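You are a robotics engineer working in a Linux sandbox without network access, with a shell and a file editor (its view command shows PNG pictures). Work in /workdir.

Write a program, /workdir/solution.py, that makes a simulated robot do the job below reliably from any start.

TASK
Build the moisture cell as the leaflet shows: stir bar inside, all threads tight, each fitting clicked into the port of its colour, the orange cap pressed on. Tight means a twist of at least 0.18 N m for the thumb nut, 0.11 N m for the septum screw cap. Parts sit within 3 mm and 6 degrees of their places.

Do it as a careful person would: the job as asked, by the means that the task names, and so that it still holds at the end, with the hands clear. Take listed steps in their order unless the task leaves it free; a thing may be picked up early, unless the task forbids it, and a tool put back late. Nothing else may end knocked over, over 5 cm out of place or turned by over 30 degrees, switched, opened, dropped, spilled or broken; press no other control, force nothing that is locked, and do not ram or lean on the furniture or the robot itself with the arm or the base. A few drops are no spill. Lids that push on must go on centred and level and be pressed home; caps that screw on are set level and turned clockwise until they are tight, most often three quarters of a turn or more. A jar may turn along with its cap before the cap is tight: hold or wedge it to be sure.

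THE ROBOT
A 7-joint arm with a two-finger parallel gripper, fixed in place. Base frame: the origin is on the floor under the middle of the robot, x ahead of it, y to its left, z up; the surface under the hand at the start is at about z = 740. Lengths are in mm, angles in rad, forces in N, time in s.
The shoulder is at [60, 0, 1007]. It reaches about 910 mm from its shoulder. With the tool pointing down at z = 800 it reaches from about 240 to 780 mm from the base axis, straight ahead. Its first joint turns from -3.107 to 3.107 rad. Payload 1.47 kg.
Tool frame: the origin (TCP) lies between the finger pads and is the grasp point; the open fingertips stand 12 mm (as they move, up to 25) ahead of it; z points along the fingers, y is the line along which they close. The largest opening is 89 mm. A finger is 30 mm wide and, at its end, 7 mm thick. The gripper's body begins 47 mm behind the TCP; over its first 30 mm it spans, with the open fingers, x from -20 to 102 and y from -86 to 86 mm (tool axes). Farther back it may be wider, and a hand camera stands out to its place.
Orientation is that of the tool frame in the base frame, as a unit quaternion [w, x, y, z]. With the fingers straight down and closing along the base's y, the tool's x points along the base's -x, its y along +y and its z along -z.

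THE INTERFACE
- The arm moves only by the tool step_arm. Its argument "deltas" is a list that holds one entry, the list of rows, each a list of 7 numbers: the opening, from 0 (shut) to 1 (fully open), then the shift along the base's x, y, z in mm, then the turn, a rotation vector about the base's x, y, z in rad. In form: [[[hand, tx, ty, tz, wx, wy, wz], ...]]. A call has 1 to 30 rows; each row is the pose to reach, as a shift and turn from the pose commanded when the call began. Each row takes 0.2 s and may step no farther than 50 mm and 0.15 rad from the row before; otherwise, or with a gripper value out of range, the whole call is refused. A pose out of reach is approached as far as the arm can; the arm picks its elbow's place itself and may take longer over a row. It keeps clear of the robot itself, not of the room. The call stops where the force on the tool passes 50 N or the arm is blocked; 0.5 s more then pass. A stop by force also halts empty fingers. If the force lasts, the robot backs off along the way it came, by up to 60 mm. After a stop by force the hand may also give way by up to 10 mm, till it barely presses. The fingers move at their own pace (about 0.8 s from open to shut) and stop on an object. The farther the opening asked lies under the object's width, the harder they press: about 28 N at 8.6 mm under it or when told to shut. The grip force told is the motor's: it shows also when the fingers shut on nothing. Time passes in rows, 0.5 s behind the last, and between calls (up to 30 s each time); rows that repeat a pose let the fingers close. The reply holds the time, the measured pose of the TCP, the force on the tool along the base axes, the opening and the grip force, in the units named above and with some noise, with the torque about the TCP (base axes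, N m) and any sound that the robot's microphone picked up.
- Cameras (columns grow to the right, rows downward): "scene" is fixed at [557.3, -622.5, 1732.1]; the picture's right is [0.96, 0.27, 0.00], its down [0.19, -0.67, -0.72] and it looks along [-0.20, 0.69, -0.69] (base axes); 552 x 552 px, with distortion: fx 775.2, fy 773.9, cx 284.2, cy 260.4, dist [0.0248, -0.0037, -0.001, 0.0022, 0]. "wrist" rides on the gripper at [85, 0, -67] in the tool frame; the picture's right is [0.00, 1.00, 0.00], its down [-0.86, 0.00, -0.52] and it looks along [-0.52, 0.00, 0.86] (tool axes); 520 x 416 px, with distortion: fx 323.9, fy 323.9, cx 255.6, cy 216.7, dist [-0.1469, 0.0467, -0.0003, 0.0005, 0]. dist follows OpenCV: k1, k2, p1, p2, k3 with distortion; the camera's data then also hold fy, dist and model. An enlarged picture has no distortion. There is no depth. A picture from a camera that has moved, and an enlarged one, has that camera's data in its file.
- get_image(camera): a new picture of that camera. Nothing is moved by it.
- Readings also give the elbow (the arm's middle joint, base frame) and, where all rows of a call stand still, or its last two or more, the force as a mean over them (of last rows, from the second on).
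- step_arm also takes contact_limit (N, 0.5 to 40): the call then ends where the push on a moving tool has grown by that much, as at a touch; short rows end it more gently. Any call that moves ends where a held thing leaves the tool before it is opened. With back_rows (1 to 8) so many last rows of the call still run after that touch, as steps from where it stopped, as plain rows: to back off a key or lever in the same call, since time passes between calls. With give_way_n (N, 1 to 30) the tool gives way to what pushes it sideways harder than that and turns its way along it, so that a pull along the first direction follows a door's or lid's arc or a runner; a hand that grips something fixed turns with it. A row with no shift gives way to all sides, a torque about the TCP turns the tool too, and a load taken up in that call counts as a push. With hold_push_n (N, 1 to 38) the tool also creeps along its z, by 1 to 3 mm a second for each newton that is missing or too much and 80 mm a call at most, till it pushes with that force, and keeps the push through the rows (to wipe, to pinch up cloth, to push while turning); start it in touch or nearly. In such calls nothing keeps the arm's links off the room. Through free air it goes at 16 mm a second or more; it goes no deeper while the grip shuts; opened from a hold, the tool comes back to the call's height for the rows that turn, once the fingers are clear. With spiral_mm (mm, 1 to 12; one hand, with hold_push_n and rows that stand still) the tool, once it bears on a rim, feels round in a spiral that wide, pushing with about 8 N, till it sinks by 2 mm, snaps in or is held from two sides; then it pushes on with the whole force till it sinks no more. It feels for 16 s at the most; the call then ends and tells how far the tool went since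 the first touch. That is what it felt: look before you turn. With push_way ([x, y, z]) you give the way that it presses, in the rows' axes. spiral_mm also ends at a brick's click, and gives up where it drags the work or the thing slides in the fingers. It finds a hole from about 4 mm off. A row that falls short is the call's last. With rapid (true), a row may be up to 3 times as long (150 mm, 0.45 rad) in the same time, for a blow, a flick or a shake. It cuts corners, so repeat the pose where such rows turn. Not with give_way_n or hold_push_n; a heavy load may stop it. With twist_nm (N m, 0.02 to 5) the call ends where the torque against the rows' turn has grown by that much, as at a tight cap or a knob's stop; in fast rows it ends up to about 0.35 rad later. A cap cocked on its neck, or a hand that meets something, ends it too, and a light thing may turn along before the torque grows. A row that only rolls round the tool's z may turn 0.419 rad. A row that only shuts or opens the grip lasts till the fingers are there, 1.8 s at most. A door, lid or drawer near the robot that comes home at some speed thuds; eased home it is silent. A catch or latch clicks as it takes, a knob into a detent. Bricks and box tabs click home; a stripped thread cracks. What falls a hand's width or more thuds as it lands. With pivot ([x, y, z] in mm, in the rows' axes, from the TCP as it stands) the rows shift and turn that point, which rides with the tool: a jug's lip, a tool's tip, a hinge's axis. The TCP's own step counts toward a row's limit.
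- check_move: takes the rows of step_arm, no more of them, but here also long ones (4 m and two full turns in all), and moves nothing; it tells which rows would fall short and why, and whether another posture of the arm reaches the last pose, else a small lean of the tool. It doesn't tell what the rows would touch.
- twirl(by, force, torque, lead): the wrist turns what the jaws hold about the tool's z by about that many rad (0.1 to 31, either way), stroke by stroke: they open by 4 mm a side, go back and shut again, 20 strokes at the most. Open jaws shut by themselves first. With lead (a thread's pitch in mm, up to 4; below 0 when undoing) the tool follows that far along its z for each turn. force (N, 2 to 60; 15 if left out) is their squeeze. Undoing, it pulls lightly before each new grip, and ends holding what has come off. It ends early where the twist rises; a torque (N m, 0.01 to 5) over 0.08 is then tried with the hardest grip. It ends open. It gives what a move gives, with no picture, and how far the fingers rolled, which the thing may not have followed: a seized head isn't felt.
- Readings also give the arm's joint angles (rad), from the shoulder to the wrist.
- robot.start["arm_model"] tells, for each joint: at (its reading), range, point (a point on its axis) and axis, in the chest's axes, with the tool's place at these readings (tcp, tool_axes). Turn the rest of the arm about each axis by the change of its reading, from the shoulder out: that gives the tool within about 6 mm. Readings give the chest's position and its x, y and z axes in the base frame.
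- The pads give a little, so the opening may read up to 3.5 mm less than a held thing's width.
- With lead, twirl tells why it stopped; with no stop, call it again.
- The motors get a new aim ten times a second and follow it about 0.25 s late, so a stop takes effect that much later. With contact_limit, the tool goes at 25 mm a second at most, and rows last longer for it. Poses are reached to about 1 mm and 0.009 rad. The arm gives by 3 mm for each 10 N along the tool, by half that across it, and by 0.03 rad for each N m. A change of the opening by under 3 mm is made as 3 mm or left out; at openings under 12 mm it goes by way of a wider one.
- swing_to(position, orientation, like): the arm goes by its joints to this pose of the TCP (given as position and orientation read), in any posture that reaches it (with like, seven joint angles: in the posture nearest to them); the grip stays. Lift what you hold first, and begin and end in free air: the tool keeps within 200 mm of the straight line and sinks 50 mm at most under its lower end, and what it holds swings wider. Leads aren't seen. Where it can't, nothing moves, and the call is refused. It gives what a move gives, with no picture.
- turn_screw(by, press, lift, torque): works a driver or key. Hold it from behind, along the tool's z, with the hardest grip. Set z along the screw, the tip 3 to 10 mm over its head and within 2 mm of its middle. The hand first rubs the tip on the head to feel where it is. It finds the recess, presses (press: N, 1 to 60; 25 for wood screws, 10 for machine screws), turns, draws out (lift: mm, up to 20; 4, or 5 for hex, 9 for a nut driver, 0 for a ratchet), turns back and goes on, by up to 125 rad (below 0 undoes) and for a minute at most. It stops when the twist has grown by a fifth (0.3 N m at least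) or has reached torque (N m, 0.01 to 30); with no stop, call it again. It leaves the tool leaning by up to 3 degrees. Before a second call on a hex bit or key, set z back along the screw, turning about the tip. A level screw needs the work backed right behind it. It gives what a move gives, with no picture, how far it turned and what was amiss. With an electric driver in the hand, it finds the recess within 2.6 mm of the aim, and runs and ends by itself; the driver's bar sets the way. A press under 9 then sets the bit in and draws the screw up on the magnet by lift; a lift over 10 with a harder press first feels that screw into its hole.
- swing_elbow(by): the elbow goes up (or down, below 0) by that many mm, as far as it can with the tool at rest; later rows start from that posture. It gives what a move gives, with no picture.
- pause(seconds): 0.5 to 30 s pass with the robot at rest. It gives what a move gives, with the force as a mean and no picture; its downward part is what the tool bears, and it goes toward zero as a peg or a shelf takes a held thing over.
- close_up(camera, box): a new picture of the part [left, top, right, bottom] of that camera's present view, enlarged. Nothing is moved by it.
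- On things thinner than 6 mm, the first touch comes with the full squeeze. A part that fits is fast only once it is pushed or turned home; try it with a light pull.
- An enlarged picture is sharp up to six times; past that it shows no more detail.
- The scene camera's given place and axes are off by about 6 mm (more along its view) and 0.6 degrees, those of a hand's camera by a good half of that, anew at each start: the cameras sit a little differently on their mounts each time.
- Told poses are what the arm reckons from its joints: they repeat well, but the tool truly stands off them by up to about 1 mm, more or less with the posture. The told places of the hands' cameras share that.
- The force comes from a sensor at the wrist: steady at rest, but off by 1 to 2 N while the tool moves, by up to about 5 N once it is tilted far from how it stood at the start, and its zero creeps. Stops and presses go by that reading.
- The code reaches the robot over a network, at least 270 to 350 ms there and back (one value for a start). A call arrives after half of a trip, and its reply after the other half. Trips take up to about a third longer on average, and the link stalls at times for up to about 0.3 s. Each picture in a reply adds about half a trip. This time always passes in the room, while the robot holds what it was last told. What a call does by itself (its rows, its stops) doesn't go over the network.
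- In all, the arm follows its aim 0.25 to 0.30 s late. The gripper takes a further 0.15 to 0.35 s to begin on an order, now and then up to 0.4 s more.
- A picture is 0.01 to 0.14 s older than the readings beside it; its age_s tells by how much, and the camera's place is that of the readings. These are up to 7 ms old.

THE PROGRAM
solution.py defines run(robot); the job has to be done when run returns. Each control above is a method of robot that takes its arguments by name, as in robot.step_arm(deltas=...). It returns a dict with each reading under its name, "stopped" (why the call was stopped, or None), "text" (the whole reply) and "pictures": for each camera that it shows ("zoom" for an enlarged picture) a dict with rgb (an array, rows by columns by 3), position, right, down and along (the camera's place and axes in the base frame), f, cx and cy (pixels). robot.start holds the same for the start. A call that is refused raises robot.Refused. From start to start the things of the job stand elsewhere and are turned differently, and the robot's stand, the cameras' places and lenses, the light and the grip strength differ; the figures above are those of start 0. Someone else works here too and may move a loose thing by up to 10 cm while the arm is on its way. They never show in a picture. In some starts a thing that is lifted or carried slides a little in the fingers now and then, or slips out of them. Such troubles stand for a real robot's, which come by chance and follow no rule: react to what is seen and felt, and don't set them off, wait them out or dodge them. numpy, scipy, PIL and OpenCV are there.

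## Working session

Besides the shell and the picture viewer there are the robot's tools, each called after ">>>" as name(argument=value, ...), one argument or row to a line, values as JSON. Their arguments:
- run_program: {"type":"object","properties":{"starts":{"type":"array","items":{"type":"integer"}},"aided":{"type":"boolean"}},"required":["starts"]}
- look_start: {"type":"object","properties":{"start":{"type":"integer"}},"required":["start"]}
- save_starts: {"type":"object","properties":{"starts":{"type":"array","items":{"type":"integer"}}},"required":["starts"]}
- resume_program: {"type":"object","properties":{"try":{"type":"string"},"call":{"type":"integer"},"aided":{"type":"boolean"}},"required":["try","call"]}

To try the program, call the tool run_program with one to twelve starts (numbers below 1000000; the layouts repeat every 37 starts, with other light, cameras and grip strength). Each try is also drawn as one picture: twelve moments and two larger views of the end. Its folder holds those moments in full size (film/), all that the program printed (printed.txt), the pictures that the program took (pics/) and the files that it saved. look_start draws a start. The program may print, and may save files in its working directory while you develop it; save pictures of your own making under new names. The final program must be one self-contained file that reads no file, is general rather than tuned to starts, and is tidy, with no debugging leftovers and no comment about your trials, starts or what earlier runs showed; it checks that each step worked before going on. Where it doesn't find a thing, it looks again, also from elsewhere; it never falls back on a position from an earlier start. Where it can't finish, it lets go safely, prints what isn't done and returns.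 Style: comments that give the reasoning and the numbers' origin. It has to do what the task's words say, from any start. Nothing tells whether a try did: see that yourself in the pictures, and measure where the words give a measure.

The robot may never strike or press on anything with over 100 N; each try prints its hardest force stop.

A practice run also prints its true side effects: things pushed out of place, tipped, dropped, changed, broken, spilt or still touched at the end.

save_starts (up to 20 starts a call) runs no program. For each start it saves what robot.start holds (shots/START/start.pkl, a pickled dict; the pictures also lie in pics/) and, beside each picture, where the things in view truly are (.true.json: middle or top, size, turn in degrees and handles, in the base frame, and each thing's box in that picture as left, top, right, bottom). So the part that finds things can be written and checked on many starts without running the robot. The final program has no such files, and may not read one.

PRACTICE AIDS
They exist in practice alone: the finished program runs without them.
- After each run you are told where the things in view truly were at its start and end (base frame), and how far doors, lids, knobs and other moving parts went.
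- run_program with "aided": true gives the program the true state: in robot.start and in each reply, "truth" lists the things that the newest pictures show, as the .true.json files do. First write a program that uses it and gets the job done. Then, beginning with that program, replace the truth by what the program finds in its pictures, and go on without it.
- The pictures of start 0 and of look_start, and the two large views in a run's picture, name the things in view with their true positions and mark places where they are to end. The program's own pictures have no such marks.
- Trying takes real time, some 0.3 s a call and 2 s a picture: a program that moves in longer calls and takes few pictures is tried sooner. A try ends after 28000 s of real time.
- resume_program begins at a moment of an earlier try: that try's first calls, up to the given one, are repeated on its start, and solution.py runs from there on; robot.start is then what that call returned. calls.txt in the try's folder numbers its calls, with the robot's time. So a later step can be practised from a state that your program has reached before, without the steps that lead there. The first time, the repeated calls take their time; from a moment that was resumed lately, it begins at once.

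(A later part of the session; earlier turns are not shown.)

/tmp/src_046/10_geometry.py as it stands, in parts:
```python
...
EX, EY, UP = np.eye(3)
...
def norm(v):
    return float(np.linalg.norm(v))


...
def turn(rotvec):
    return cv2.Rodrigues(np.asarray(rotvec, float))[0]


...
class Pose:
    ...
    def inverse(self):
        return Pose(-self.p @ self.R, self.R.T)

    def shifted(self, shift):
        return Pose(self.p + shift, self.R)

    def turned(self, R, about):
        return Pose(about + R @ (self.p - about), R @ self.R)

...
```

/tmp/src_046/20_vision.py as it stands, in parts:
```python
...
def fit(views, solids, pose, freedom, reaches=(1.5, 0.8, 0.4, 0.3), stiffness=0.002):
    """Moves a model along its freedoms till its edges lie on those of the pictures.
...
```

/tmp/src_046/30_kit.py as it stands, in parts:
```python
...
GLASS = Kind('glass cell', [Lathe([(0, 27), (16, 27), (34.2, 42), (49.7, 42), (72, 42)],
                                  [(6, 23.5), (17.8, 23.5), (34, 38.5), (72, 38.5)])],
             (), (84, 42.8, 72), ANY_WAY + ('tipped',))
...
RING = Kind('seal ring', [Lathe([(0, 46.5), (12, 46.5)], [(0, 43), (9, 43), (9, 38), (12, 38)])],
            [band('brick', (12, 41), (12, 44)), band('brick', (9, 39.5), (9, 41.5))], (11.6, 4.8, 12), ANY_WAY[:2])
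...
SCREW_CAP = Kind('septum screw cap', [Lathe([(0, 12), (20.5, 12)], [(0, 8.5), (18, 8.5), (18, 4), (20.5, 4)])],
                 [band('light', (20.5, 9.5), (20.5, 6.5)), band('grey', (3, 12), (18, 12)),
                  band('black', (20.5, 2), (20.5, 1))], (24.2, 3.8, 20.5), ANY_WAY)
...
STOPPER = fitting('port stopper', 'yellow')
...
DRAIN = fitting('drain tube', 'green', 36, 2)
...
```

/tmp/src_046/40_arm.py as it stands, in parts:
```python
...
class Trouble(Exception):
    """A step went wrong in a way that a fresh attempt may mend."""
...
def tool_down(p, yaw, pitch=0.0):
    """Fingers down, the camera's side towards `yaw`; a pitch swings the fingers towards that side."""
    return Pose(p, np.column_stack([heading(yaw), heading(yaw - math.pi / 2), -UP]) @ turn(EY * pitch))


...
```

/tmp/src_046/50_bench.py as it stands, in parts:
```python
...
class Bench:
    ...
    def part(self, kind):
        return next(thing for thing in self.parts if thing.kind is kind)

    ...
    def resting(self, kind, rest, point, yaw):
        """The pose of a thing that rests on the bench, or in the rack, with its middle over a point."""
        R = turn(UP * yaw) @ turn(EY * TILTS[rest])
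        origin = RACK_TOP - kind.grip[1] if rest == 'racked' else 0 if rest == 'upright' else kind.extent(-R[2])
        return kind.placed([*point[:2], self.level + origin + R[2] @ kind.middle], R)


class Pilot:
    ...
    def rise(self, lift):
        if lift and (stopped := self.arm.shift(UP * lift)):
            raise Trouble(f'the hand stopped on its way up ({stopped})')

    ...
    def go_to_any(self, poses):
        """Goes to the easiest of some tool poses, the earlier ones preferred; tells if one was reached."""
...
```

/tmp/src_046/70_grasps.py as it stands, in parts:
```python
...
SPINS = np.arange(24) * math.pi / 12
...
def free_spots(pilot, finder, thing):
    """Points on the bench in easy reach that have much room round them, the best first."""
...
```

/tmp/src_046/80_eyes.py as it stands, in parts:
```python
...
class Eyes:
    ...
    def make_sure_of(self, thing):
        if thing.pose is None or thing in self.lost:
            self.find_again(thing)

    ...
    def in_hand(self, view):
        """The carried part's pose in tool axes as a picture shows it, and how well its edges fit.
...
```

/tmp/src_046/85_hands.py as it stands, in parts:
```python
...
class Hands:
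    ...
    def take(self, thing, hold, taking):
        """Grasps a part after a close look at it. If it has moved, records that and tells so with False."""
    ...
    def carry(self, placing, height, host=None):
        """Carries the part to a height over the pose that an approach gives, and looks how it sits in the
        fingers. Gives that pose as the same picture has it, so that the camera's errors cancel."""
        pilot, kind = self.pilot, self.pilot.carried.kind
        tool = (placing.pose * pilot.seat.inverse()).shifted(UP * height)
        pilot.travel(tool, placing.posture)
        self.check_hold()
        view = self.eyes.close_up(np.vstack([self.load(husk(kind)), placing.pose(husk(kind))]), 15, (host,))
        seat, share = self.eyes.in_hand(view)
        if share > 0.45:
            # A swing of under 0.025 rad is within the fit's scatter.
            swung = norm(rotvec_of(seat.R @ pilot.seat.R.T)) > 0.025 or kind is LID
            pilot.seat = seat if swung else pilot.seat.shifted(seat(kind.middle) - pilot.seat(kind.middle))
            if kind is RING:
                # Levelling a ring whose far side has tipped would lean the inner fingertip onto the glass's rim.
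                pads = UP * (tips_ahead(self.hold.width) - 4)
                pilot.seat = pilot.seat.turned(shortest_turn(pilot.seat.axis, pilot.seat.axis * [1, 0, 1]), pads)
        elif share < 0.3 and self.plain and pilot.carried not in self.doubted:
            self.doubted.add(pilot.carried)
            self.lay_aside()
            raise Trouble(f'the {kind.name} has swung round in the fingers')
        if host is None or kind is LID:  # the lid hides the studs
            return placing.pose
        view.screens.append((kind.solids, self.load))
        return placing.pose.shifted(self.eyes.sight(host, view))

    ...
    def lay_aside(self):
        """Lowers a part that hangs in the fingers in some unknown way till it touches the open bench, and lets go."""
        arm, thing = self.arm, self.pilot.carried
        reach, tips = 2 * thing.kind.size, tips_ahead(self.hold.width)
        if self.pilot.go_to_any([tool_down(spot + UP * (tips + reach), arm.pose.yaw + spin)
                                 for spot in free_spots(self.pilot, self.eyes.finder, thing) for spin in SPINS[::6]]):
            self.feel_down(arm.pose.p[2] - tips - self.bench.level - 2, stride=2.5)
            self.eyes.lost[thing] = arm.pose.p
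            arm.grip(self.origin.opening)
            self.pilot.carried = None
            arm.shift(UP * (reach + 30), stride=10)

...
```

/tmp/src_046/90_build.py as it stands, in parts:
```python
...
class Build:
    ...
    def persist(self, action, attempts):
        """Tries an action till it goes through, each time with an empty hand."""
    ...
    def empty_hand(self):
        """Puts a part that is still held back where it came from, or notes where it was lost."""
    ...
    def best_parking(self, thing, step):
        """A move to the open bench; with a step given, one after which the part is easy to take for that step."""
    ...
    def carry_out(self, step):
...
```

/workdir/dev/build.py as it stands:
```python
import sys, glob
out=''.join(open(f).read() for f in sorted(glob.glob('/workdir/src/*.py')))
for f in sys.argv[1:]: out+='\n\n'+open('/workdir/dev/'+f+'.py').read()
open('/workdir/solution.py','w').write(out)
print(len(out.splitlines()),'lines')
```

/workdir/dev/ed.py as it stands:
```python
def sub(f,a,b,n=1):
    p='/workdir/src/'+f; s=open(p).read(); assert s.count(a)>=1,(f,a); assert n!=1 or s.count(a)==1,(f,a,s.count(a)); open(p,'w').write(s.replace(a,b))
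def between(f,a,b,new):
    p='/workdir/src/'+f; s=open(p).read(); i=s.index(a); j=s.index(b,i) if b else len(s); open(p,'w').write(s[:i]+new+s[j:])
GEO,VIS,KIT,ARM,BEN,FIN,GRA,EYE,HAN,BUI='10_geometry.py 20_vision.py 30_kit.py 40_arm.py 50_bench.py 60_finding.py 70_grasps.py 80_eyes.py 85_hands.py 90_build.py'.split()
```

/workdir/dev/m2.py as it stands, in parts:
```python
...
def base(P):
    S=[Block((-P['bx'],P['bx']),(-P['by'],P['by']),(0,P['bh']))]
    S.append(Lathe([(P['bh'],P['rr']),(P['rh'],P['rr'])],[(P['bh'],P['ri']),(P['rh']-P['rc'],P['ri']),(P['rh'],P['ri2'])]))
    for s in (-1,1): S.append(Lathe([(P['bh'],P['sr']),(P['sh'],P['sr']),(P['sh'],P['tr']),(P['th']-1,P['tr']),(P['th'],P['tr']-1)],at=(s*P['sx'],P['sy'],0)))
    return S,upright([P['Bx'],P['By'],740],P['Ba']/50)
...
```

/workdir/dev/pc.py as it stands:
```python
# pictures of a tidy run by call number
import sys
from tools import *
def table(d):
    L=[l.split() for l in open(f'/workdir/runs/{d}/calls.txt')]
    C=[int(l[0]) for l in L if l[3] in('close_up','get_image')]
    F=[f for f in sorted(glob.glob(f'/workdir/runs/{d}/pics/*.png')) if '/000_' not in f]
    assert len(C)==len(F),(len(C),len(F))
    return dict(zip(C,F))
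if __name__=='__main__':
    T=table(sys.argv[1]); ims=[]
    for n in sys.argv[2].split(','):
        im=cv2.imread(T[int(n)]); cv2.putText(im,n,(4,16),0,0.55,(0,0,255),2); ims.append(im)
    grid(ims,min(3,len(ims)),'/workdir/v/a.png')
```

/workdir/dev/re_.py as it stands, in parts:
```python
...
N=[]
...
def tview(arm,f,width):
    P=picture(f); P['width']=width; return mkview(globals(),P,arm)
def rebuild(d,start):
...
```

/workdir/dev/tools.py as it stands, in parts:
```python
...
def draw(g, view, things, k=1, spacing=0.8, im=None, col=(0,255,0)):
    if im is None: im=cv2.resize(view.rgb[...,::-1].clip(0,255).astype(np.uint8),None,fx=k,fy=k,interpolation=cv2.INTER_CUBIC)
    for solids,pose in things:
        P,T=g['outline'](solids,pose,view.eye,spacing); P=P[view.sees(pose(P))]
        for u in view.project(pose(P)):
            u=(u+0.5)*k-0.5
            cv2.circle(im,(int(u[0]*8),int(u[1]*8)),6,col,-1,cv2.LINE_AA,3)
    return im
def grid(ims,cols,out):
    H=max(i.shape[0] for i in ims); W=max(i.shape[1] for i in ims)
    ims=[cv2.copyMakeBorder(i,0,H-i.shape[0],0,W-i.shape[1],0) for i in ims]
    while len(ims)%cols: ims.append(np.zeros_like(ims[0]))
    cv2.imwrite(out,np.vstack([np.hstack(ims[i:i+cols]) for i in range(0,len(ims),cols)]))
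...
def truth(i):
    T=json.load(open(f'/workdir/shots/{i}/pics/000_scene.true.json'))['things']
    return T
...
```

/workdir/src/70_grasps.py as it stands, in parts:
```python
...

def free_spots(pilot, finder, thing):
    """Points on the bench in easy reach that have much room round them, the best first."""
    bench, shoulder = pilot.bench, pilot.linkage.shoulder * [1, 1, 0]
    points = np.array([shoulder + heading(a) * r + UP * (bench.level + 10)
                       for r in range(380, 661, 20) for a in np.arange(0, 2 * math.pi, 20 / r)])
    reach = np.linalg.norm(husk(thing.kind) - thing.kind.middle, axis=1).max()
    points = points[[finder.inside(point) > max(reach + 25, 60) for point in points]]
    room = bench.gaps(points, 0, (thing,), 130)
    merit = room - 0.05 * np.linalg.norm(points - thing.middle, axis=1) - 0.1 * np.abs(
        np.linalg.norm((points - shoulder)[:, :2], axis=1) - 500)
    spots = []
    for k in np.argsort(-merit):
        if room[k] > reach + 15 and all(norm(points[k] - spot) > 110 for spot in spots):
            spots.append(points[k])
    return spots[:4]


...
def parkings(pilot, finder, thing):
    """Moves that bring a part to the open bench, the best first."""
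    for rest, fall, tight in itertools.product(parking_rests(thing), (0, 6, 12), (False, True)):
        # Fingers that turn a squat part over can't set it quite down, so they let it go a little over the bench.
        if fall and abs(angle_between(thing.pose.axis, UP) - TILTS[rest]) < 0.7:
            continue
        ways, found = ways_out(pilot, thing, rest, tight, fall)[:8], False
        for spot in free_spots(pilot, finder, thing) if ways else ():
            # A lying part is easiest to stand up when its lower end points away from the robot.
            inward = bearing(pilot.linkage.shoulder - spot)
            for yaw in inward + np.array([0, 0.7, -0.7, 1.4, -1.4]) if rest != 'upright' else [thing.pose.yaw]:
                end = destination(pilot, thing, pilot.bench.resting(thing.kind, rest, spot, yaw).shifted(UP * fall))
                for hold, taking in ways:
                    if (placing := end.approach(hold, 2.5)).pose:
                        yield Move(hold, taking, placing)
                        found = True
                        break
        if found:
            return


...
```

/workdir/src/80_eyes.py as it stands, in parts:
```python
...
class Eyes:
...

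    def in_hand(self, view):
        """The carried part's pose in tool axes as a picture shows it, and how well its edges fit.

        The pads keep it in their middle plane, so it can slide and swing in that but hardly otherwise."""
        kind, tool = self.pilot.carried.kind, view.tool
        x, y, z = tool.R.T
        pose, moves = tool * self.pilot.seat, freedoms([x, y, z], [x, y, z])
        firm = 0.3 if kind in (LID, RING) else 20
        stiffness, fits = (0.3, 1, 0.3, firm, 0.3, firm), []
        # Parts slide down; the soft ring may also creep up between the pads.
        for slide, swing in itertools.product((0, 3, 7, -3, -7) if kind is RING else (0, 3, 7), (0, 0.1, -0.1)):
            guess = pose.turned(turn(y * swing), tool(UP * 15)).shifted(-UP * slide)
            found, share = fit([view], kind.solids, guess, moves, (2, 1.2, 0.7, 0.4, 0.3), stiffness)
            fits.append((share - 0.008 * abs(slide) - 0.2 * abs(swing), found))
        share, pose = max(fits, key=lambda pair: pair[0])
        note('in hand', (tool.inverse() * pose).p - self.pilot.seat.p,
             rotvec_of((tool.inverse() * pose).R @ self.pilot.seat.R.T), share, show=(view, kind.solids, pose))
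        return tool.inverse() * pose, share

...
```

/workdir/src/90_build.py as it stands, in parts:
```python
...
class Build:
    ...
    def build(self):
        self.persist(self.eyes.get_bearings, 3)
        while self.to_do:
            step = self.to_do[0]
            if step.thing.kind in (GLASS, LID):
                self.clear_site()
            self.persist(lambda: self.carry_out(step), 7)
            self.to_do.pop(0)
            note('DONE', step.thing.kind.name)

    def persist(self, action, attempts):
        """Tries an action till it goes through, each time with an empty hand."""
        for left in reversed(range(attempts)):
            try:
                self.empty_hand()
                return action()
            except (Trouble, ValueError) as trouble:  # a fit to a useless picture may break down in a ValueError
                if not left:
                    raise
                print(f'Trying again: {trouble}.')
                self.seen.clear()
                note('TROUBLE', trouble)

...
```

```bash
cd /workdir/dev; cat > t90.py <<'E'
from re_ import *
ims=[]
for d,s,kind,w,ns in (('046_start353',353,GLASS,84,(33,38,43)),('046_start356',356,GLASS,84,(84,89,95)),('046_start361',361,SCREW_CAP,24.2,(204,210,216))):
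    B,T,wide=rebuild(d,s); nm={GLASS:'glass cell',SCREW_CAP:'septum screw cap'}[kind]
    c=[x for x in truth(s) if x['name']==nm][0]['centre']; th=B.bench.part(kind)
    pose=B.bench.resting(kind,'upright',c,0); v=tview(B.arm,T[ns[0]],w)
    seat=v.tool.inverse()*pose; seat=seat.shifted(-seat.p*[1,1,0]); print(seat.p)
    B.pilot.carried,B.pilot.seat=th,seat
    for n in ns:
        v=tview(B.arm,T[n],w); N.clear(); st,share=B.eyes.in_hand(v); print(d,n,N[-1][0][1:])
        ims.append(draw(globals(),v,[(kind.solids,v.tool*st)]))
grid(ims,3,'/workdir/v/a.png')
E
python t90.py; cat > t91.py <<'E'
import glob,re,collections,numpy as np
D=collections.defaultdict(list)
for f in glob.glob('/workdir/runs/03[56]_start*/log.txt')+glob.glob('/workdir/runs/045_start*/log.txt'):
    L=open(f).read().splitlines(); kind=None; k=0
    for l in L:
        if l.startswith('# inspect'): kind=re.match(r'# inspect ([a-z ]+) ',l).group(1); k=0
        if l.startswith('# in hand'):
            if k<2: D[kind,k].append(float(l.split()[-1]))
            k+=1
for k in sorted(D): print(k,len(D[k]),np.sort(D[k])[:8],np.median(D[k]))
E
python t91.py
```

```text
agreement 0.8464803364242504 [338.38 409.32 740.85] [121.1  132.56 137.91]
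[ 0.    0.   57.58]
046_start353 33 (array([-1.29,  0.62,  0.68]), array([ 0.  , -0.01,  0.  ]), 0.47674667835235596)
046_start353 38 (array([0.31, 0.04, 7.94]), array([ 0.  ,  0.01, -0.  ]), 0.3036595525741577)
046_start353 43 (array([0.16, 0.45, 8.65]), array([-0.  ,  0.01,  0.  ]), 0.399830454826355)
agreement 0.7942597217549958 [479.27 409.13 741.24] [140.18 146.8  146.64]
[ 0.    0.   58.98]
046_start356 84 (array([0.35, 0.59, 0.02]), array([-0.  ,  0.01,  0.  ]), 0.5339052677154541)
046_start356 89 (array([-5.75,  0.39,  0.18]), array([ 0.  , -0.12,  0.  ]), 0.2673360812664032)
046_start356 95 (array([0.82, 0.65, 8.03]), array([-0.  ,  0.01,  0.  ]), 0.46691250228881837)
agreement 0.814994477398292 [478.78 -50.06 740.26] [118.32 128.03 128.05]
[ 0.    0.   29.87]
046_start361 204 (array([-1.08, -0.4 , -0.47]), array([-0., -0.,  0.]), 0.8390551805496216)
046_start361 210 (array([ 0.29, -0.34,  3.25]), array([-0.  ,  0.01,  0.  ]), 0.2767928729057312)
046_start361 216 (array([-1.73, -0.48, -0.06]), array([-0. , -0.1, -0. ]), 0.23172698497772215)
('dosing tip', 0) 28 [0.49 0.51 0.64 0.66 0.69 0.71 0.74 0.74] 0.78
('dosing tip', 1) 27 [0.48 0.54 0.56 0.57 0.62 0.63 0.63 0.64] 0.66
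('drain tube', 0) 28 [0.52 0.54 0.55 0.55 0.56 0.58 0.59 0.65] 0.69
('drain tube', 1) 27 [0.45 0.48 0.48 0.5  0.52 0.54 0.56 0.56] 0.6
('drying tube', 0) 40 [0.   0.56 0.59 0.6  0.63 0.63 0.65 0.65] 0.715
('drying tube', 1) 39 [0.54 0.57 0.6  0.6  0.6  0.6  0.62 0.62] 0.69
('electrode', 0) 27 [0.52 0.55 0.55 0.56 0.56 0.56 0.57 0.57] 0.63
('electrode', 1) 27 [0.42 0.44 0.47 0.5  0.51 0.52 0.52 0.53] 0.56
('glass cell', 0) 30 [0.45 0.49 0.49 0.5  0.5  0.5  0.51 0.51] 0.545
('glass cell', 1) 28 [0.43 0.47 0.47 0.49 0.5  0.5  0.5  0.5 ] 0.535
('lid', 0) 29 [0.74 0.74 0.76 0.78 0.79 0.79 0.8  0.81] 0.82
('lid', 1) 28 [0.68 0.72 0.75 0.75 0.77 0.77 0.79 0.8 ] 0.815
('orange cap', 0) 32 [0.76 0.78 0.81 0.82 0.87 0.89 0.89 0.89] 0.925
('orange cap', 1) 29 [0.44 0.67 0.74 0.81 0.86 0.86 0.87 0.87] 0.9
('port stopper', 0) 34 [0.   0.   0.55 0.65 0.65 0.65 0.65 0.65] 0.72
('port stopper', 1) 33 [0.42 0.5  0.55 0.58 0.59 0.6  0.62 0.62] 0.68
('seal ring', 0) 34 [0.29 0.32 0.6  0.68 0.75 0.85 0.86 0.86] 0.875
('seal ring', 1) 33 [0.04 0.28 0.72 0.73 0.75 0.77 0.77 0.77] 0.82
('septum', 0) 32 [0.   0.   0.   0.   0.73 0.77 0.78 0.81] 0.87
('septum', 1) 30 [0.57 0.64 0.67 0.69 0.73 0.74 0.76 0.77] 0.81
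('septum screw cap', 0) 29 [0.79 0.81 0.81 0.82 0.83 0.83 0.85 0.85] 0.87
('septum screw cap', 1) 29 [0.42 0.8  0.8  0.81 0.81 0.81 0.81 0.81] 0.85
('sieve cartridge', 0) 29 [0.6  0.66 0.75 0.76 0.76 0.78 0.78 0.78] 0.82
('sieve cartridge', 1) 29 [0.7  0.71 0.73 0.73 0.74 0.74 0.75 0.75] 0.78
('stir bar', 0) 29 [0.19 0.29 0.59 0.62 0.63 0.63 0.64 0.65] 0.68
('stir bar', 1) 28 [0.15 0.4  0.44 0.46 0.54 0.56 0.56 0.56] 0.635
('thumb nut', 0) 67 [0.8  0.82 0.82 0.82 0.83 0.83 0.84 0.84] 0.89
('thumb nut', 1) 67 [0.83 0.84 0.85 0.85 0.86 0.86 0.87 0.87] 0.91
```

View /workdir/v/a.png

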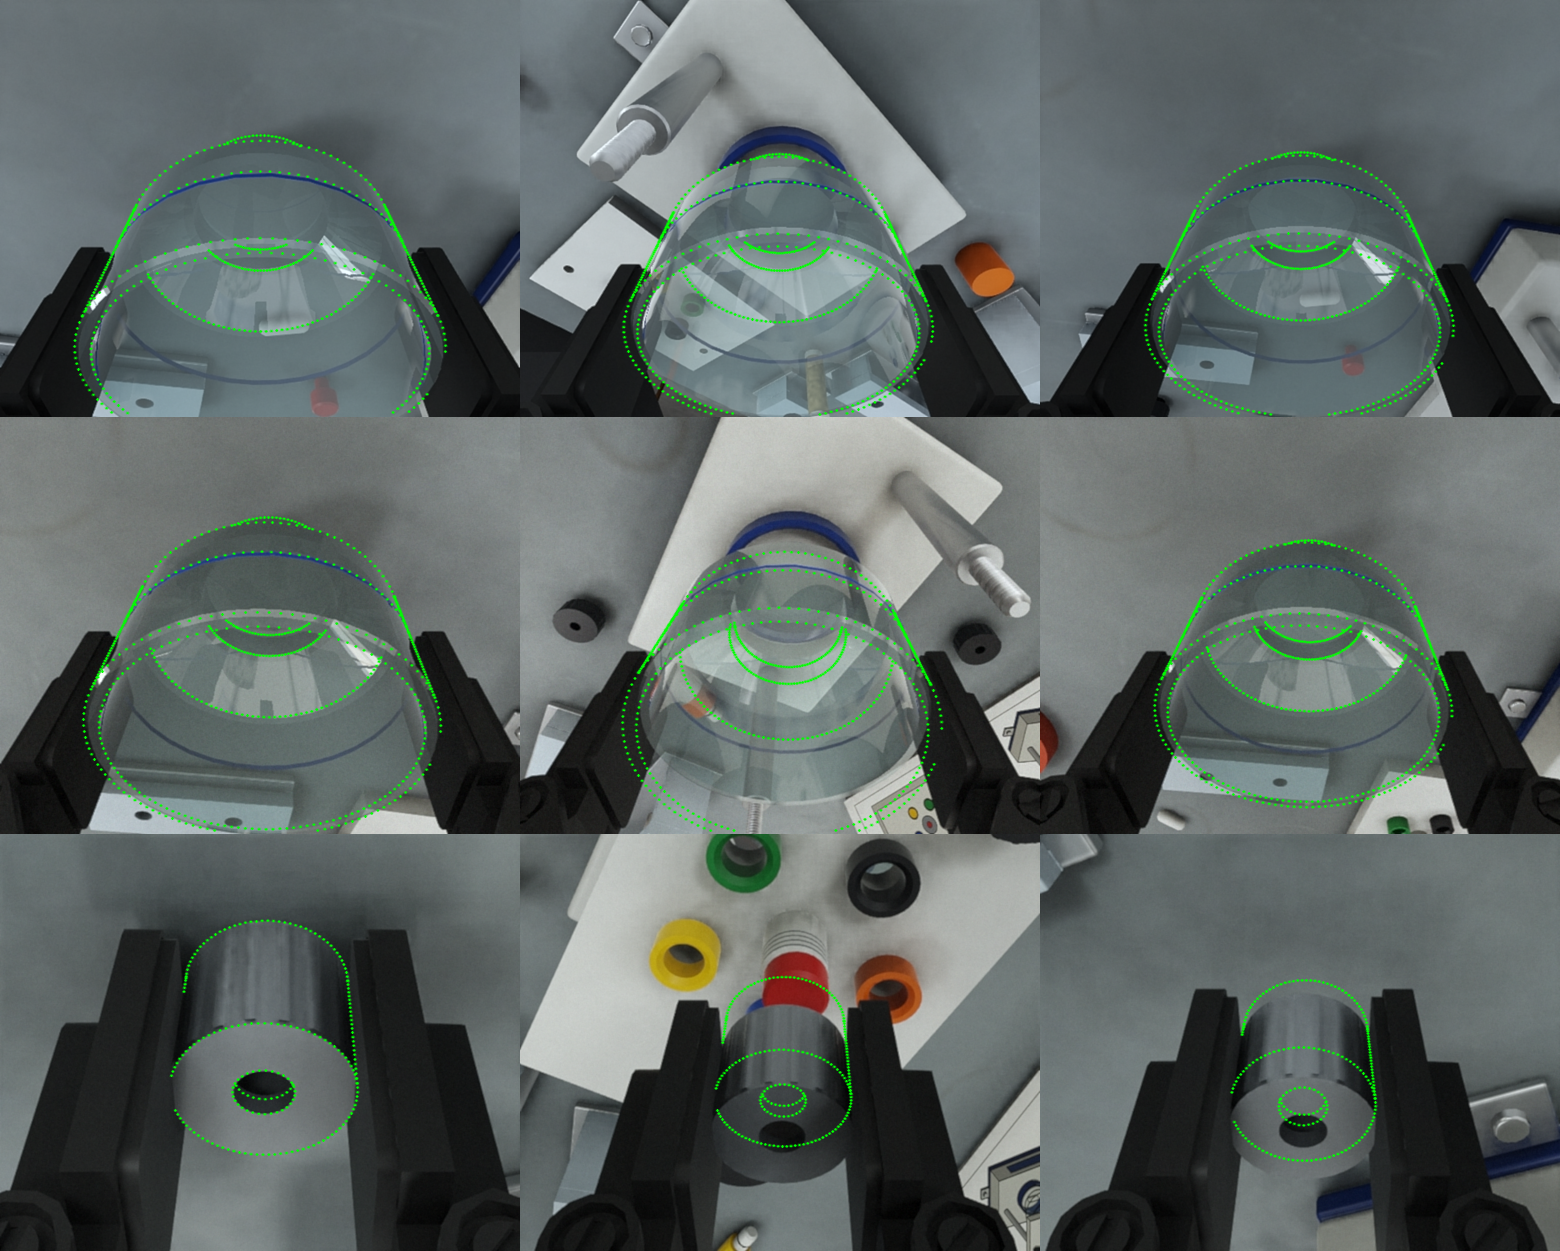

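```bash
cd /workdir/dev; cat > _e.py <<'E'
from ed import *
sub(EYE,'''    def in_hand(self, view):
        """The carried part's pose in tool axes as a picture shows it, and how well its edges fit.

        The pads keep it in their middle plane, so it can slide and swing in that but hardly otherwise."""
''','''    def in_hand(self, view, thorough=False):
        """The carried part's pose in tool axes as a picture shows it, and how well its edges fit.

        The pads keep it in their middle plane, so it can slide and swing in that but hardly otherwise.
        A thorough search covers all the pads' width and 12 mm of their length, either way."""
''')
sub(EYE,'''        # Parts slide down; the soft ring may also creep up between the pads.
        for slide, swing in itertools.product((0, 3, 7, -3, -7) if kind is RING else (0, 3, 7), (0, 0.1, -0.1)):
            guess = pose.turned(turn(y * swing), tool(UP * 15)).shifted(-UP * slide)
            found, share = fit([view], kind.solids, guess, moves, (2, 1.2, 0.7, 0.4, 0.3), stiffness)
            fits.append((share - 0.008 * abs(slide) - 0.2 * abs(swing), found))
''','''        # Mostly parts slide down; the soft ring may also creep up between the pads.
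        slides = [-UP * slide for slide in ((0, 3, 7, -3, -7) if kind is RING else (0, 3, 7))]
        guesses = list(itertools.product(slides, (0, 0.1, -0.1)))
        if thorough:
            guesses += [(x * aside + z * ahead, 0) for aside in range(-10, 11, 2) for ahead in range(-12, 13, 3)]
        for slide, swing in guesses:
            guess = pose.turned(turn(y * swing), tool(UP * 15)).shifted(slide)
            found, share = fit([view], kind.solids, guess, moves, (2, 1.2, 0.7, 0.4, 0.3), stiffness)
            fits.append((share - (0.003 if thorough else 0.008) * norm(slide) - 0.2 * abs(swing), found))
''')
E
python _e.py; sed -i 's/st,share=B.eyes.in_hand(v);/t0=time.time(); st,share=B.eyes.in_hand(v,True); print(round(time.time()-t0,1),end=" ");/' t90.py; python t90.py; cat y1.py y9.py
```

```text
agreement 0.8464803364242504 [338.38 409.32 740.85] [121.1  132.56 137.91]
[ 0.    0.   57.58]
6.3 046_start353 33 (array([-1.29,  0.62,  0.68]), array([ 0.  , -0.01,  0.  ]), 0.47674667835235596)
4.6 046_start353 38 (array([-1.43,  0.69, 10.21]), array([-0.  , -0.01, -0.  ]), 0.5798373918533325)
5.4 046_start353 43 (array([-1.11,  0.69,  9.83]), array([-0.  , -0.01, -0.  ]), 0.5166052083969116)
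agreement 0.7942597217549958 [479.27 409.13 741.24] [140.18 146.8  146.64]
[ 0.    0.   58.98]
5.3 046_start356 84 (array([0.35, 0.59, 0.02]), array([-0.  ,  0.01,  0.  ]), 0.5339052677154541)
7.3 046_start356 89 (array([-0.51,  0.74,  9.05]), array([-0.  , -0.01,  0.  ]), 0.5470598440170288)
6.0 046_start356 95 (array([-0.19,  0.64,  8.96]), array([ 0., -0.,  0.]), 0.6597184042930603)
agreement 0.814994477398292 [478.78 -50.06 740.26] [118.32 128.03 128.05]
[ 0.    0.   29.87]
3.7 046_start361 204 (array([-1.08, -0.4 , -0.47]), array([-0., -0.,  0.]), 0.8390551805496216)
4.1 046_start361 210 (array([-1.04, -0.42, -3.75]), array([ 0.,  0., -0.]), 0.8823295865058899)
2.7 046_start361 216 (array([-1.53, -0.42, -3.44]), array([ 0., -0.,  0.]), 0.7853228248570797)
SKIP=(); RESUME=None
def done_hook(name):
    j=DEV['job']
    if DEV['truth']: log('truth',[(t['name'],j.bench.base.pose.local(t['centre']),t['tilt']) for t in DEV['truth'] if NAMES.get(t['name'],t['name'])==name])
    save_state(j,'%02d'%(15-len(j.to_do)))
_gb=Eyes.get_bearings
def _gb2(self):
    if not RESUME: _gb(self); save_state(DEV['job'],'00')
Eyes.get_bearings=_gb2
_co=Build.carry_out
def _co2(self,step):
    if step.thing.kind not in SKIP: _co(self,step)
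Build.carry_out=_co2
_bi=Build.__init__
def _bi2(self,robot):
    S=RESUME and pickle.load(open('/workdir/runs/%s.pkl'%RESUME,'rb'))
    DEV['start']=S['start'] if S else robot.start; DEV['job']=self
    _bi(self,Proxy(robot,DEV['start']))
    if S:
        for st in self.to_do[:15-S['todo']]: st.inserted=st.fast=True; self.seen.add(st)
        load_state(self,S); self.to_do=self.to_do[15-S['todo']:]
        if 'position' in robot.start: self.arm.reading=robot.start
        else: self.arm.call('pause',seconds=0.5); DEV['n']=S['n']+1
Build.__init__=_bi2
_run=run
def run(robot):
    try: _run(robot)
    except Exception:
        log(traceback.format_exc()); raise
    log('END',time.time()-DEV['t0'])
_bb=Build.build
def _bb2(self):
    try: _bb(self)
    except Trouble: raise
    except Exception:
        log('# CRASH',traceback.format_exc()); raise
Build.build=_bb2
STOP=3
_dh=done_hook
def done_hook(name):
    _dh(name)
    if 15-len(DEV['job'].to_do)>=STOP: raise Trouble('dev stop')
```

View /workdir/v/a.png

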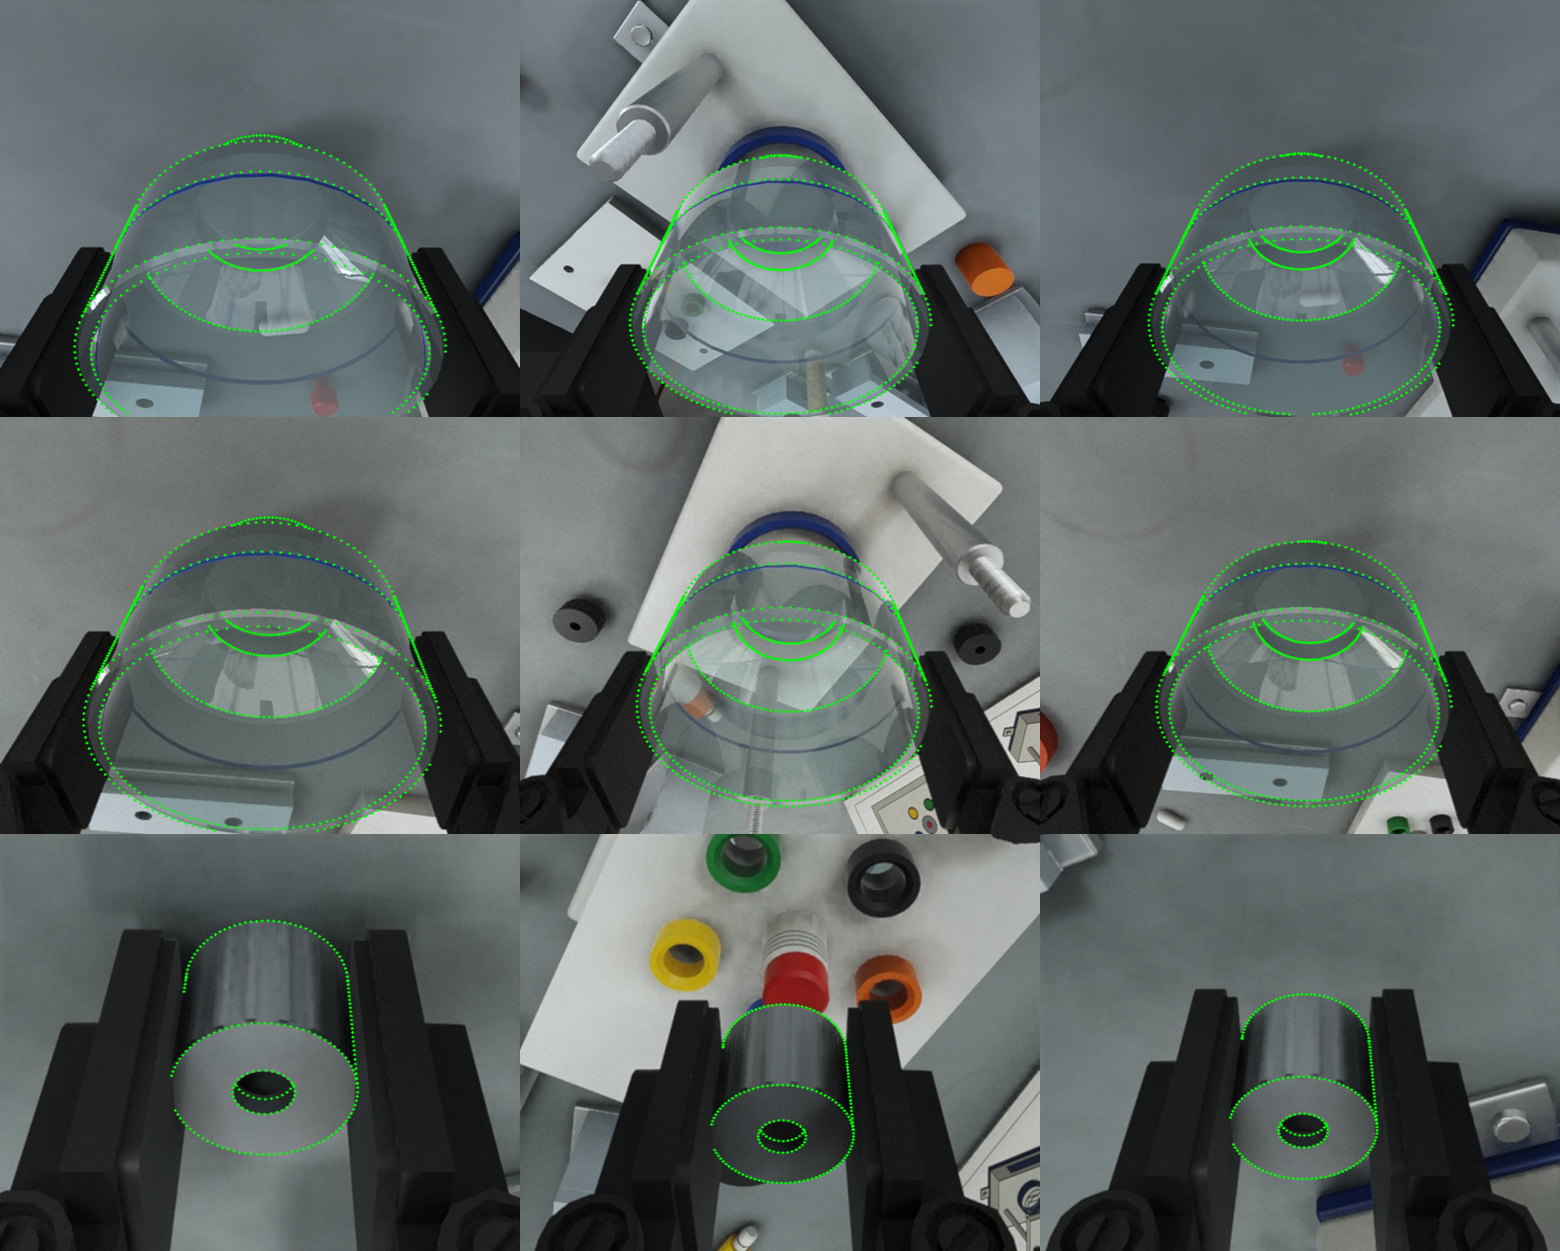

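```bash
cd /workdir/dev; cat > _e.py <<'E'
from ed import *
sub(EYE,'''        A thorough search covers all the pads' width and 12 mm of their length, either way."""''',
'''        A thorough search goes 8 mm across the pads and 12 mm along them, either way."""''')
sub(EYE,"for aside in range(-10, 11, 2) for ahead in range(-12, 13, 3)]","for aside in range(-8, 9, 2) for ahead in range(-12, 13, 3)]")
sub(EYE,'''            fits.append((share - (0.003 if thorough else 0.008) * norm(slide) - 0.2 * abs(swing), found))
        share, pose = max(fits, key=lambda pair: pair[0])
''','''            fits.append((share - 0.008 * norm(slide) - 0.2 * abs(swing), share, found))
        _, share, pose = max(fits, key=lambda ranked: ranked[0])
''')
sub(HAN,'''        seat, share = self.eyes.in_hand(view)
        if share > 0.45:
''','''        seat, share = self.eyes.in_hand(view)
        if share < 0.55:
            seat, share = self.eyes.in_hand(view, thorough=True)
        if share > 0.45:
''')
sub(HAN,'''            self.lay_aside()
            raise''','''            if kind.height > 4 * kind.radius:  # a squat part can go back to its place however it hangs
                self.lay_aside()
            raise''')
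sub(HAN,'''        if self.pilot.go_to_any([tool_down(spot + UP * (tips + reach), arm.pose.yaw + spin)
                                 for spot in free_spots(self.pilot, self.eyes.finder, thing) for spin in SPINS[::6]]):
''','''        spots = free_spots(self.pilot, self.eyes.finder, thing, arm.pose.p)
        if self.pilot.go_to_any([tool_down(spot + UP * (tips + reach), arm.pose.yaw + spin)
                                 for spot in spots for spin in SPINS[::6]]):
''')
sub(GRA,'''def free_spots(pilot, finder, thing):
    """Points on the bench in easy reach that have much room round them, the best first."""''','''def free_spots(pilot, finder, thing, near):
    """Points on the bench in easy reach that have much room for a part and are near a point, the best first."""''')
sub(GRA,"np.linalg.norm(points - thing.middle, axis=1) - 0.1","np.linalg.norm(points - near, axis=1) - 0.1")
sub(GRA,"for spot in free_spots(pilot, finder, thing) if ways","for spot in free_spots(pilot, finder, thing, thing.middle) if ways")
sub(BUI,"            except (Trouble, ValueError) as trouble:  # a fit to a useless picture may break down in a ValueError\n",
"            except Exception as trouble:  # not only Trouble: a fit to a useless picture may also break down\n")
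sub(BUI,"self.persist(lambda: self.carry_out(step), 7)","self.persist(lambda: self.carry_out(step), 9)")
E
python _e.py; grep -n "free_spots" ../src/*.py
cat > y10.py <<'E'
_dh=done_hook
def done_hook(name):
    _dh(name); j=DEV['job']
    x=j.bench.base.pose.p[0]; kind=DRAIN if x<400 else STOPPER
    st=next(s for s in j.to_do if s.thing.kind is kind); th=st.thing
    mv=j.best_parking(th,None)
    while not j.hands.take(th,mv.hold,mv.taking): mv=j.best_parking(th,None)
    j.hands.rise(); j.hands.lay_aside(); log('# LAID ASIDE',j.eyes.lost.get(th))
    j.empty_hand(); j.eyes.make_sure_of(th); log('# FOUND',th.middle,th.pose.axis)
    raise Trouble('dev stop')
E
python build.py hook y1 y10; python t90.py | grep -v "^ag\|^\["
```

```text
../src/70_grasps.py:202:def free_spots(pilot, finder, thing, near):
../src/70_grasps.py:254:        for spot in free_spots(pilot, finder, thing, thing.middle) if ways else ():
../src/85_hands.py:213:        spots = free_spots(self.pilot, self.eyes.finder, thing, arm.pose.p)
2728 lines
5.2 046_start353 33 (array([-1.29,  0.62,  0.68]), array([ 0.  , -0.01,  0.  ]), 0.47674667835235596)
4.8 046_start353 38 (array([-1.43,  0.69, 10.21]), array([-0.  , -0.01, -0.  ]), 0.6068373918533325)
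4.8 046_start353 43 (array([-1.11,  0.69,  9.83]), array([-0.  , -0.01, -0.  ]), 0.5436052083969116)
4.3 046_start356 84 (array([0.35, 0.59, 0.02]), array([-0.  ,  0.01,  0.  ]), 0.5339052677154541)
4.2 046_start356 89 (array([-0.51,  0.74,  9.05]), array([-0.  , -0.01,  0.  ]), 0.5740598440170288)
4.5 046_start356 95 (array([-0.19,  0.64,  8.96]), array([ 0., -0.,  0.]), 0.6867184042930603)
2.8 046_start361 204 (array([-1.08, -0.4 , -0.47]), array([-0., -0.,  0.]), 0.8390551805496216)
3.7 046_start361 210 (array([-1.04, -0.42, -3.75]), array([ 0.,  0., -0.]), 0.8913295865058899)
3.8 046_start361 216 (array([-1.53, -0.42, -3.44]), array([ 0., -0.,  0.]), 0.7961394786834717)
```

>>> run_program(
  starts=[353,356],
)

```text
start 353: the program ran to its end; ended at 168 s after 74 calls; force stops 0; side effects: none; picture: runs/048_start353/film.png
truly, at the start (base frame, mm): glass cell middle [240.0, 587.0, 776.0], turned -105.0 degrees; cell stir bar middle [205.0, 516.0, 744.0], turned 63.0 degrees; seal ring middle [139.0, 757.0, 746.0], turned -156.0 degrees; cell lid middle [244.0, 292.0, 754.0], turned 131.0 degrees; septum middle [194.0, 457.0, 748.0], turned 24.0 degrees; sieve cartridge middle [368.0, 212.0, 769.0], turned -53.0 degrees; thumb nut middle [20.0, 485.0, 748.0], turned -177.0 degrees; thumb nut middle [-99.0, 638.0, 748.0], turned -167.0 degrees; septum screw cap middle [31.0, 639.0, 750.0], turned 101.0 degrees; platinum electrode middle [525.0, 262.0, 798.0], turned -45.0 degrees; dosing tip middle [596.0, 192.0, 795.0], turned -45.0 degrees; drain tube middle [560.0, 227.0, 795.0], turned -45.0 degrees; port stopper middle [593.0, 310.0, 748.0], turned 47.0 degrees; drying tube middle [514.0, 111.0, 750.0], turned -145.0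 degrees; drying tube cap middle [479.0, 331.0, 753.0], turned -76.0 degrees; sieve stand middle [349.0, 151.0, 753.0], turned -45.0 degrees
truly, at the end (base frame, mm): glass cell middle [338.0, 409.0, 811.0], turned -66.0 degrees; cell stir bar middle [205.0, 516.0, 744.0], turned 63.0 degrees; seal ring middle [139.0, 757.0, 746.0], turned -156.0 degrees; cell lid middle [244.0, 292.0, 754.0], turned 131.0 degrees; septum middle [194.0, 457.0, 748.0], turned 24.0 degrees; sieve cartridge middle [368.0, 212.0, 769.0], turned -53.0 degrees; thumb nut middle [20.0, 485.0, 748.0], turned -177.0 degrees; thumb nut middle [-99.0, 638.0, 748.0], turned -167.0 degrees; septum screw cap middle [31.0, 639.0, 750.0], turned 101.0 degrees; platinum electrode middle [524.0, 262.0, 798.0], turned -45.0 degrees; dosing tip middle [595.0, 192.0, 795.0], turned -45.0 degrees; drain tube middle [479.0, 14.0, 748.0], turned -125.0 degrees; port stopper middle [593.0, 310.0, 748.0], turned 47.0 degrees; drying tube middle [514.0, 111.0, 750.0], turned -145.0 degrees; drying tube cap middle [479.0, 331.0, 753.0], turned -76.0 degrees; stopper stand middle [446.0, 158.0, 754.0], turned -44.0 degrees
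Stopped: dev stop. Not done: stir bar, seal ring, lid, thumb nut, thumb nut, septum, septum screw cap, drying tube, sieve cartridge, orange cap, dosing tip, electrode, port stopper, drain tube.

start 356: the program ran to its end; ended at 267 s after 124 calls; force stops 0; side effects: none; picture: runs/048_start356/film.png
truly, at the start (base frame, mm): glass cell middle [365.0, 623.0, 776.0], turned 60.0 degrees; cell stir bar middle [136.0, 515.0, 744.0], turned -177.0 degrees; seal ring middle [122.0, 666.0, 746.0], turned 113.0 degrees; cell lid middle [289.0, 387.0, 754.0], turned -140.0 degrees; septum middle [429.0, 362.0, 748.0], turned -140.0 degrees; sieve cartridge middle [687.0, 77.0, 769.0], turned -136.0 degrees; thumb nut middle [489.0, 268.0, 748.0], turned -14.0 degrees; thumb nut middle [573.0, 506.0, 748.0], turned -111.0 degrees; septum screw cap middle [25.0, 545.0, 750.0], turned 29.0 degrees; platinum electrode middle [672.0, 248.0, 798.0], turned -52.0 degrees; dosing tip middle [734.0, 170.0, 795.0], turned -52.0 degrees; drain tube middle [703.0, 209.0, 795.0], turned -52.0 degrees; port stopper middle [650.0, 51.0, 748.0], turned -12.0 degrees; drying tube middle [564.0, 308.0, 750.0], turned -72.0 degrees; drying tube cap middle [418.0, 184.0, 753.0], turned 3.0 degrees; sieve stand middle [490.0, 151.0, 753.0], turned -45.0 degrees
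truly, at the end (base frame, mm): glass cell middle [480.0, 409.0, 811.0], turned 169.0 degrees; cell stir bar middle [136.0, 515.0, 744.0], turned -177.0 degrees; seal ring middle [122.0, 666.0, 746.0], turned 113.0 degrees; cell lid middle [289.0, 387.0, 754.0], turned -140.0 degrees; septum middle [715.0, -87.0, 747.0], turned 82.0 degrees; sieve cartridge middle [687.0, 77.0, 769.0], turned -136.0 degrees; thumb nut middle [489.0, 268.0, 748.0], turned -14.0 degrees; thumb nut middle [573.0, 506.0, 748.0], turned -111.0 degrees; septum screw cap middle [25.0, 545.0, 750.0], turned 29.0 degrees; platinum electrode middle [672.0, 248.0, 798.0], turned -52.0 degrees; dosing tip middle [734.0, 170.0, 795.0], turned -52.0 degrees; drain tube middle [703.0, 209.0, 795.0], turned -52.0 degrees; port stopper middle [644.0, -10.0, 748.0], turned -103.0 degrees; drying tube middle [564.0, 308.0, 750.0], turned -72.0 degrees; drying tube cap middle [418.0, 184.0, 753.0], turned 3.0 degrees; stopper stand middle [621.0, 168.0, 754.0], turned -45.0 degrees
Stopped: dev stop. Not done: stir bar, seal ring, lid, thumb nut, thumb nut, septum, septum screw cap, drying tube, sieve cartridge, orange cap, dosing tip, electrode, port stopper, drain tube.
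```

```bash
cd /workdir; for s in 353 356; do echo == $s; grep -h "in hand\|LAID\|FOUND\|TROUBLE\|CRASH" runs/048_start$s/log.txt 2>/dev/null | head -30; done; ls runs | tail -5; wc -l src/*
```

```text
== 353
# in hand [-0.97  0.28  0.44] [ 0.   -0.01  0.  ] 0.46
# in hand [ 0.1   0.16 -0.31] [ 0.  0. -0.] 0.55
# in hand [ 0.42  0.73 -0.74] [ 0.    0.03 -0.  ] 0.81
# LAID ASIDE [559.  -40.8 823. ]
# FOUND [479.52  13.56 747.17] [ 0.82 -0.57  0.  ]
== 356
# in hand [-0.  0.  0.] [ 0. -0. -0.] 0.0
# in hand [ 0.  0. -0.] [ 0.  0. -0.] 0.0
# in hand [-0.49  0.79  0.17] [ 0. -0. -0.] 0.82
# in hand [-0.41  0.36  0.17] [ 0.   -0.01  0.  ] 0.52
# in hand [ 0.23  0.42 -0.58] [ 0.  0. -0.] 0.54
# in hand [ 0.23  0.42 -0.58] [ 0.  0. -0.] 0.54
# in hand [-0.19  0.73 -0.23] [0. 0. 0.] 0.69
# LAID ASIDE [640.1  -4.4 767.5]
# FOUND [643.5  -10.05 748.82] [-0.97  0.22  0.  ]
046_start360
046_start361
046_start362
048_start353
048_start356
   232 src/10_geometry.py
   311 src/20_vision.py
   149 src/30_kit.py
   276 src/40_arm.py
   195 src/50_bench.py
   253 src/60_finding.py
   326 src/70_grasps.py
   284 src/80_eyes.py
   260 src/85_hands.py
   333 src/90_build.py
  2619 total
```

```bash
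cd /workdir/dev && python final.py /workdir/solution.py; cp /workdir/solution.py /tmp/solution_049.py; rm -rf /tmp/src_049; cp -r /workdir/src /tmp/src_049; wc /workdir/solution.py; grep -n "open(\|pickle\|truth\|hook\|np.save\|imwrite" /workdir/solution.py | head; python -c "import ast;ast.parse(open('/workdir/solution.py').read())"; sed -n 1,60p /workdir/solution.py
```

```text
unused [('run', 2593)]
unused local edges {'eye'}
False 2600 lines; long: []
  2600  17285 136800 /workdir/solution.py
"""Builds the moisture cell in the order of its leaflet.

The hand camera is calibrated on the cell's base, and each part is found by fitting its model to the edges
and colours in the pictures. For each part a hold is planned that suits both where it lies and where it
goes; if there is none, it is first moved to the open bench. Parts are lowered by touch, pressed till they
click or turned till they are tight, and looked at in their places before the next step begins.

Lengths are in mm, angles in rad, forces in N."""

import collections
import contextlib
import functools
import itertools
import math

import cv2
import numpy as np
from scipy import linalg, ndimage
from scipy.spatial.transform import Rotation

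EX, EY, UP = np.eye(3)


# ---------------------------------------------------------------- geometry

def unit(v):
    v = np.asarray(v, float)
    return v / np.maximum(np.linalg.norm(v, axis=-1, keepdims=True), 1e-12)


def norm(v):
    return float(np.linalg.norm(v))


def wrap(angle):
    return (angle + math.pi) % (2 * math.pi) - math.pi


def turn(rotvec):
    return cv2.Rodrigues(np.asarray(rotvec, float))[0]


def rotvec_of(R):
    return Rotation.from_matrix(R).as_rotvec()


def heading(angle):
    return np.array([math.cos(angle), math.sin(angle), 0.0])


def bearing(v):
    return math.atan2(v[1], v[0])


def angle_between(a, b):
    return math.atan2(norm(np.cross(a, b)), float(np.dot(a, b)))


def shortest_turn(a, b):
    """The smallest rotation that takes direction a to direction b."""
```

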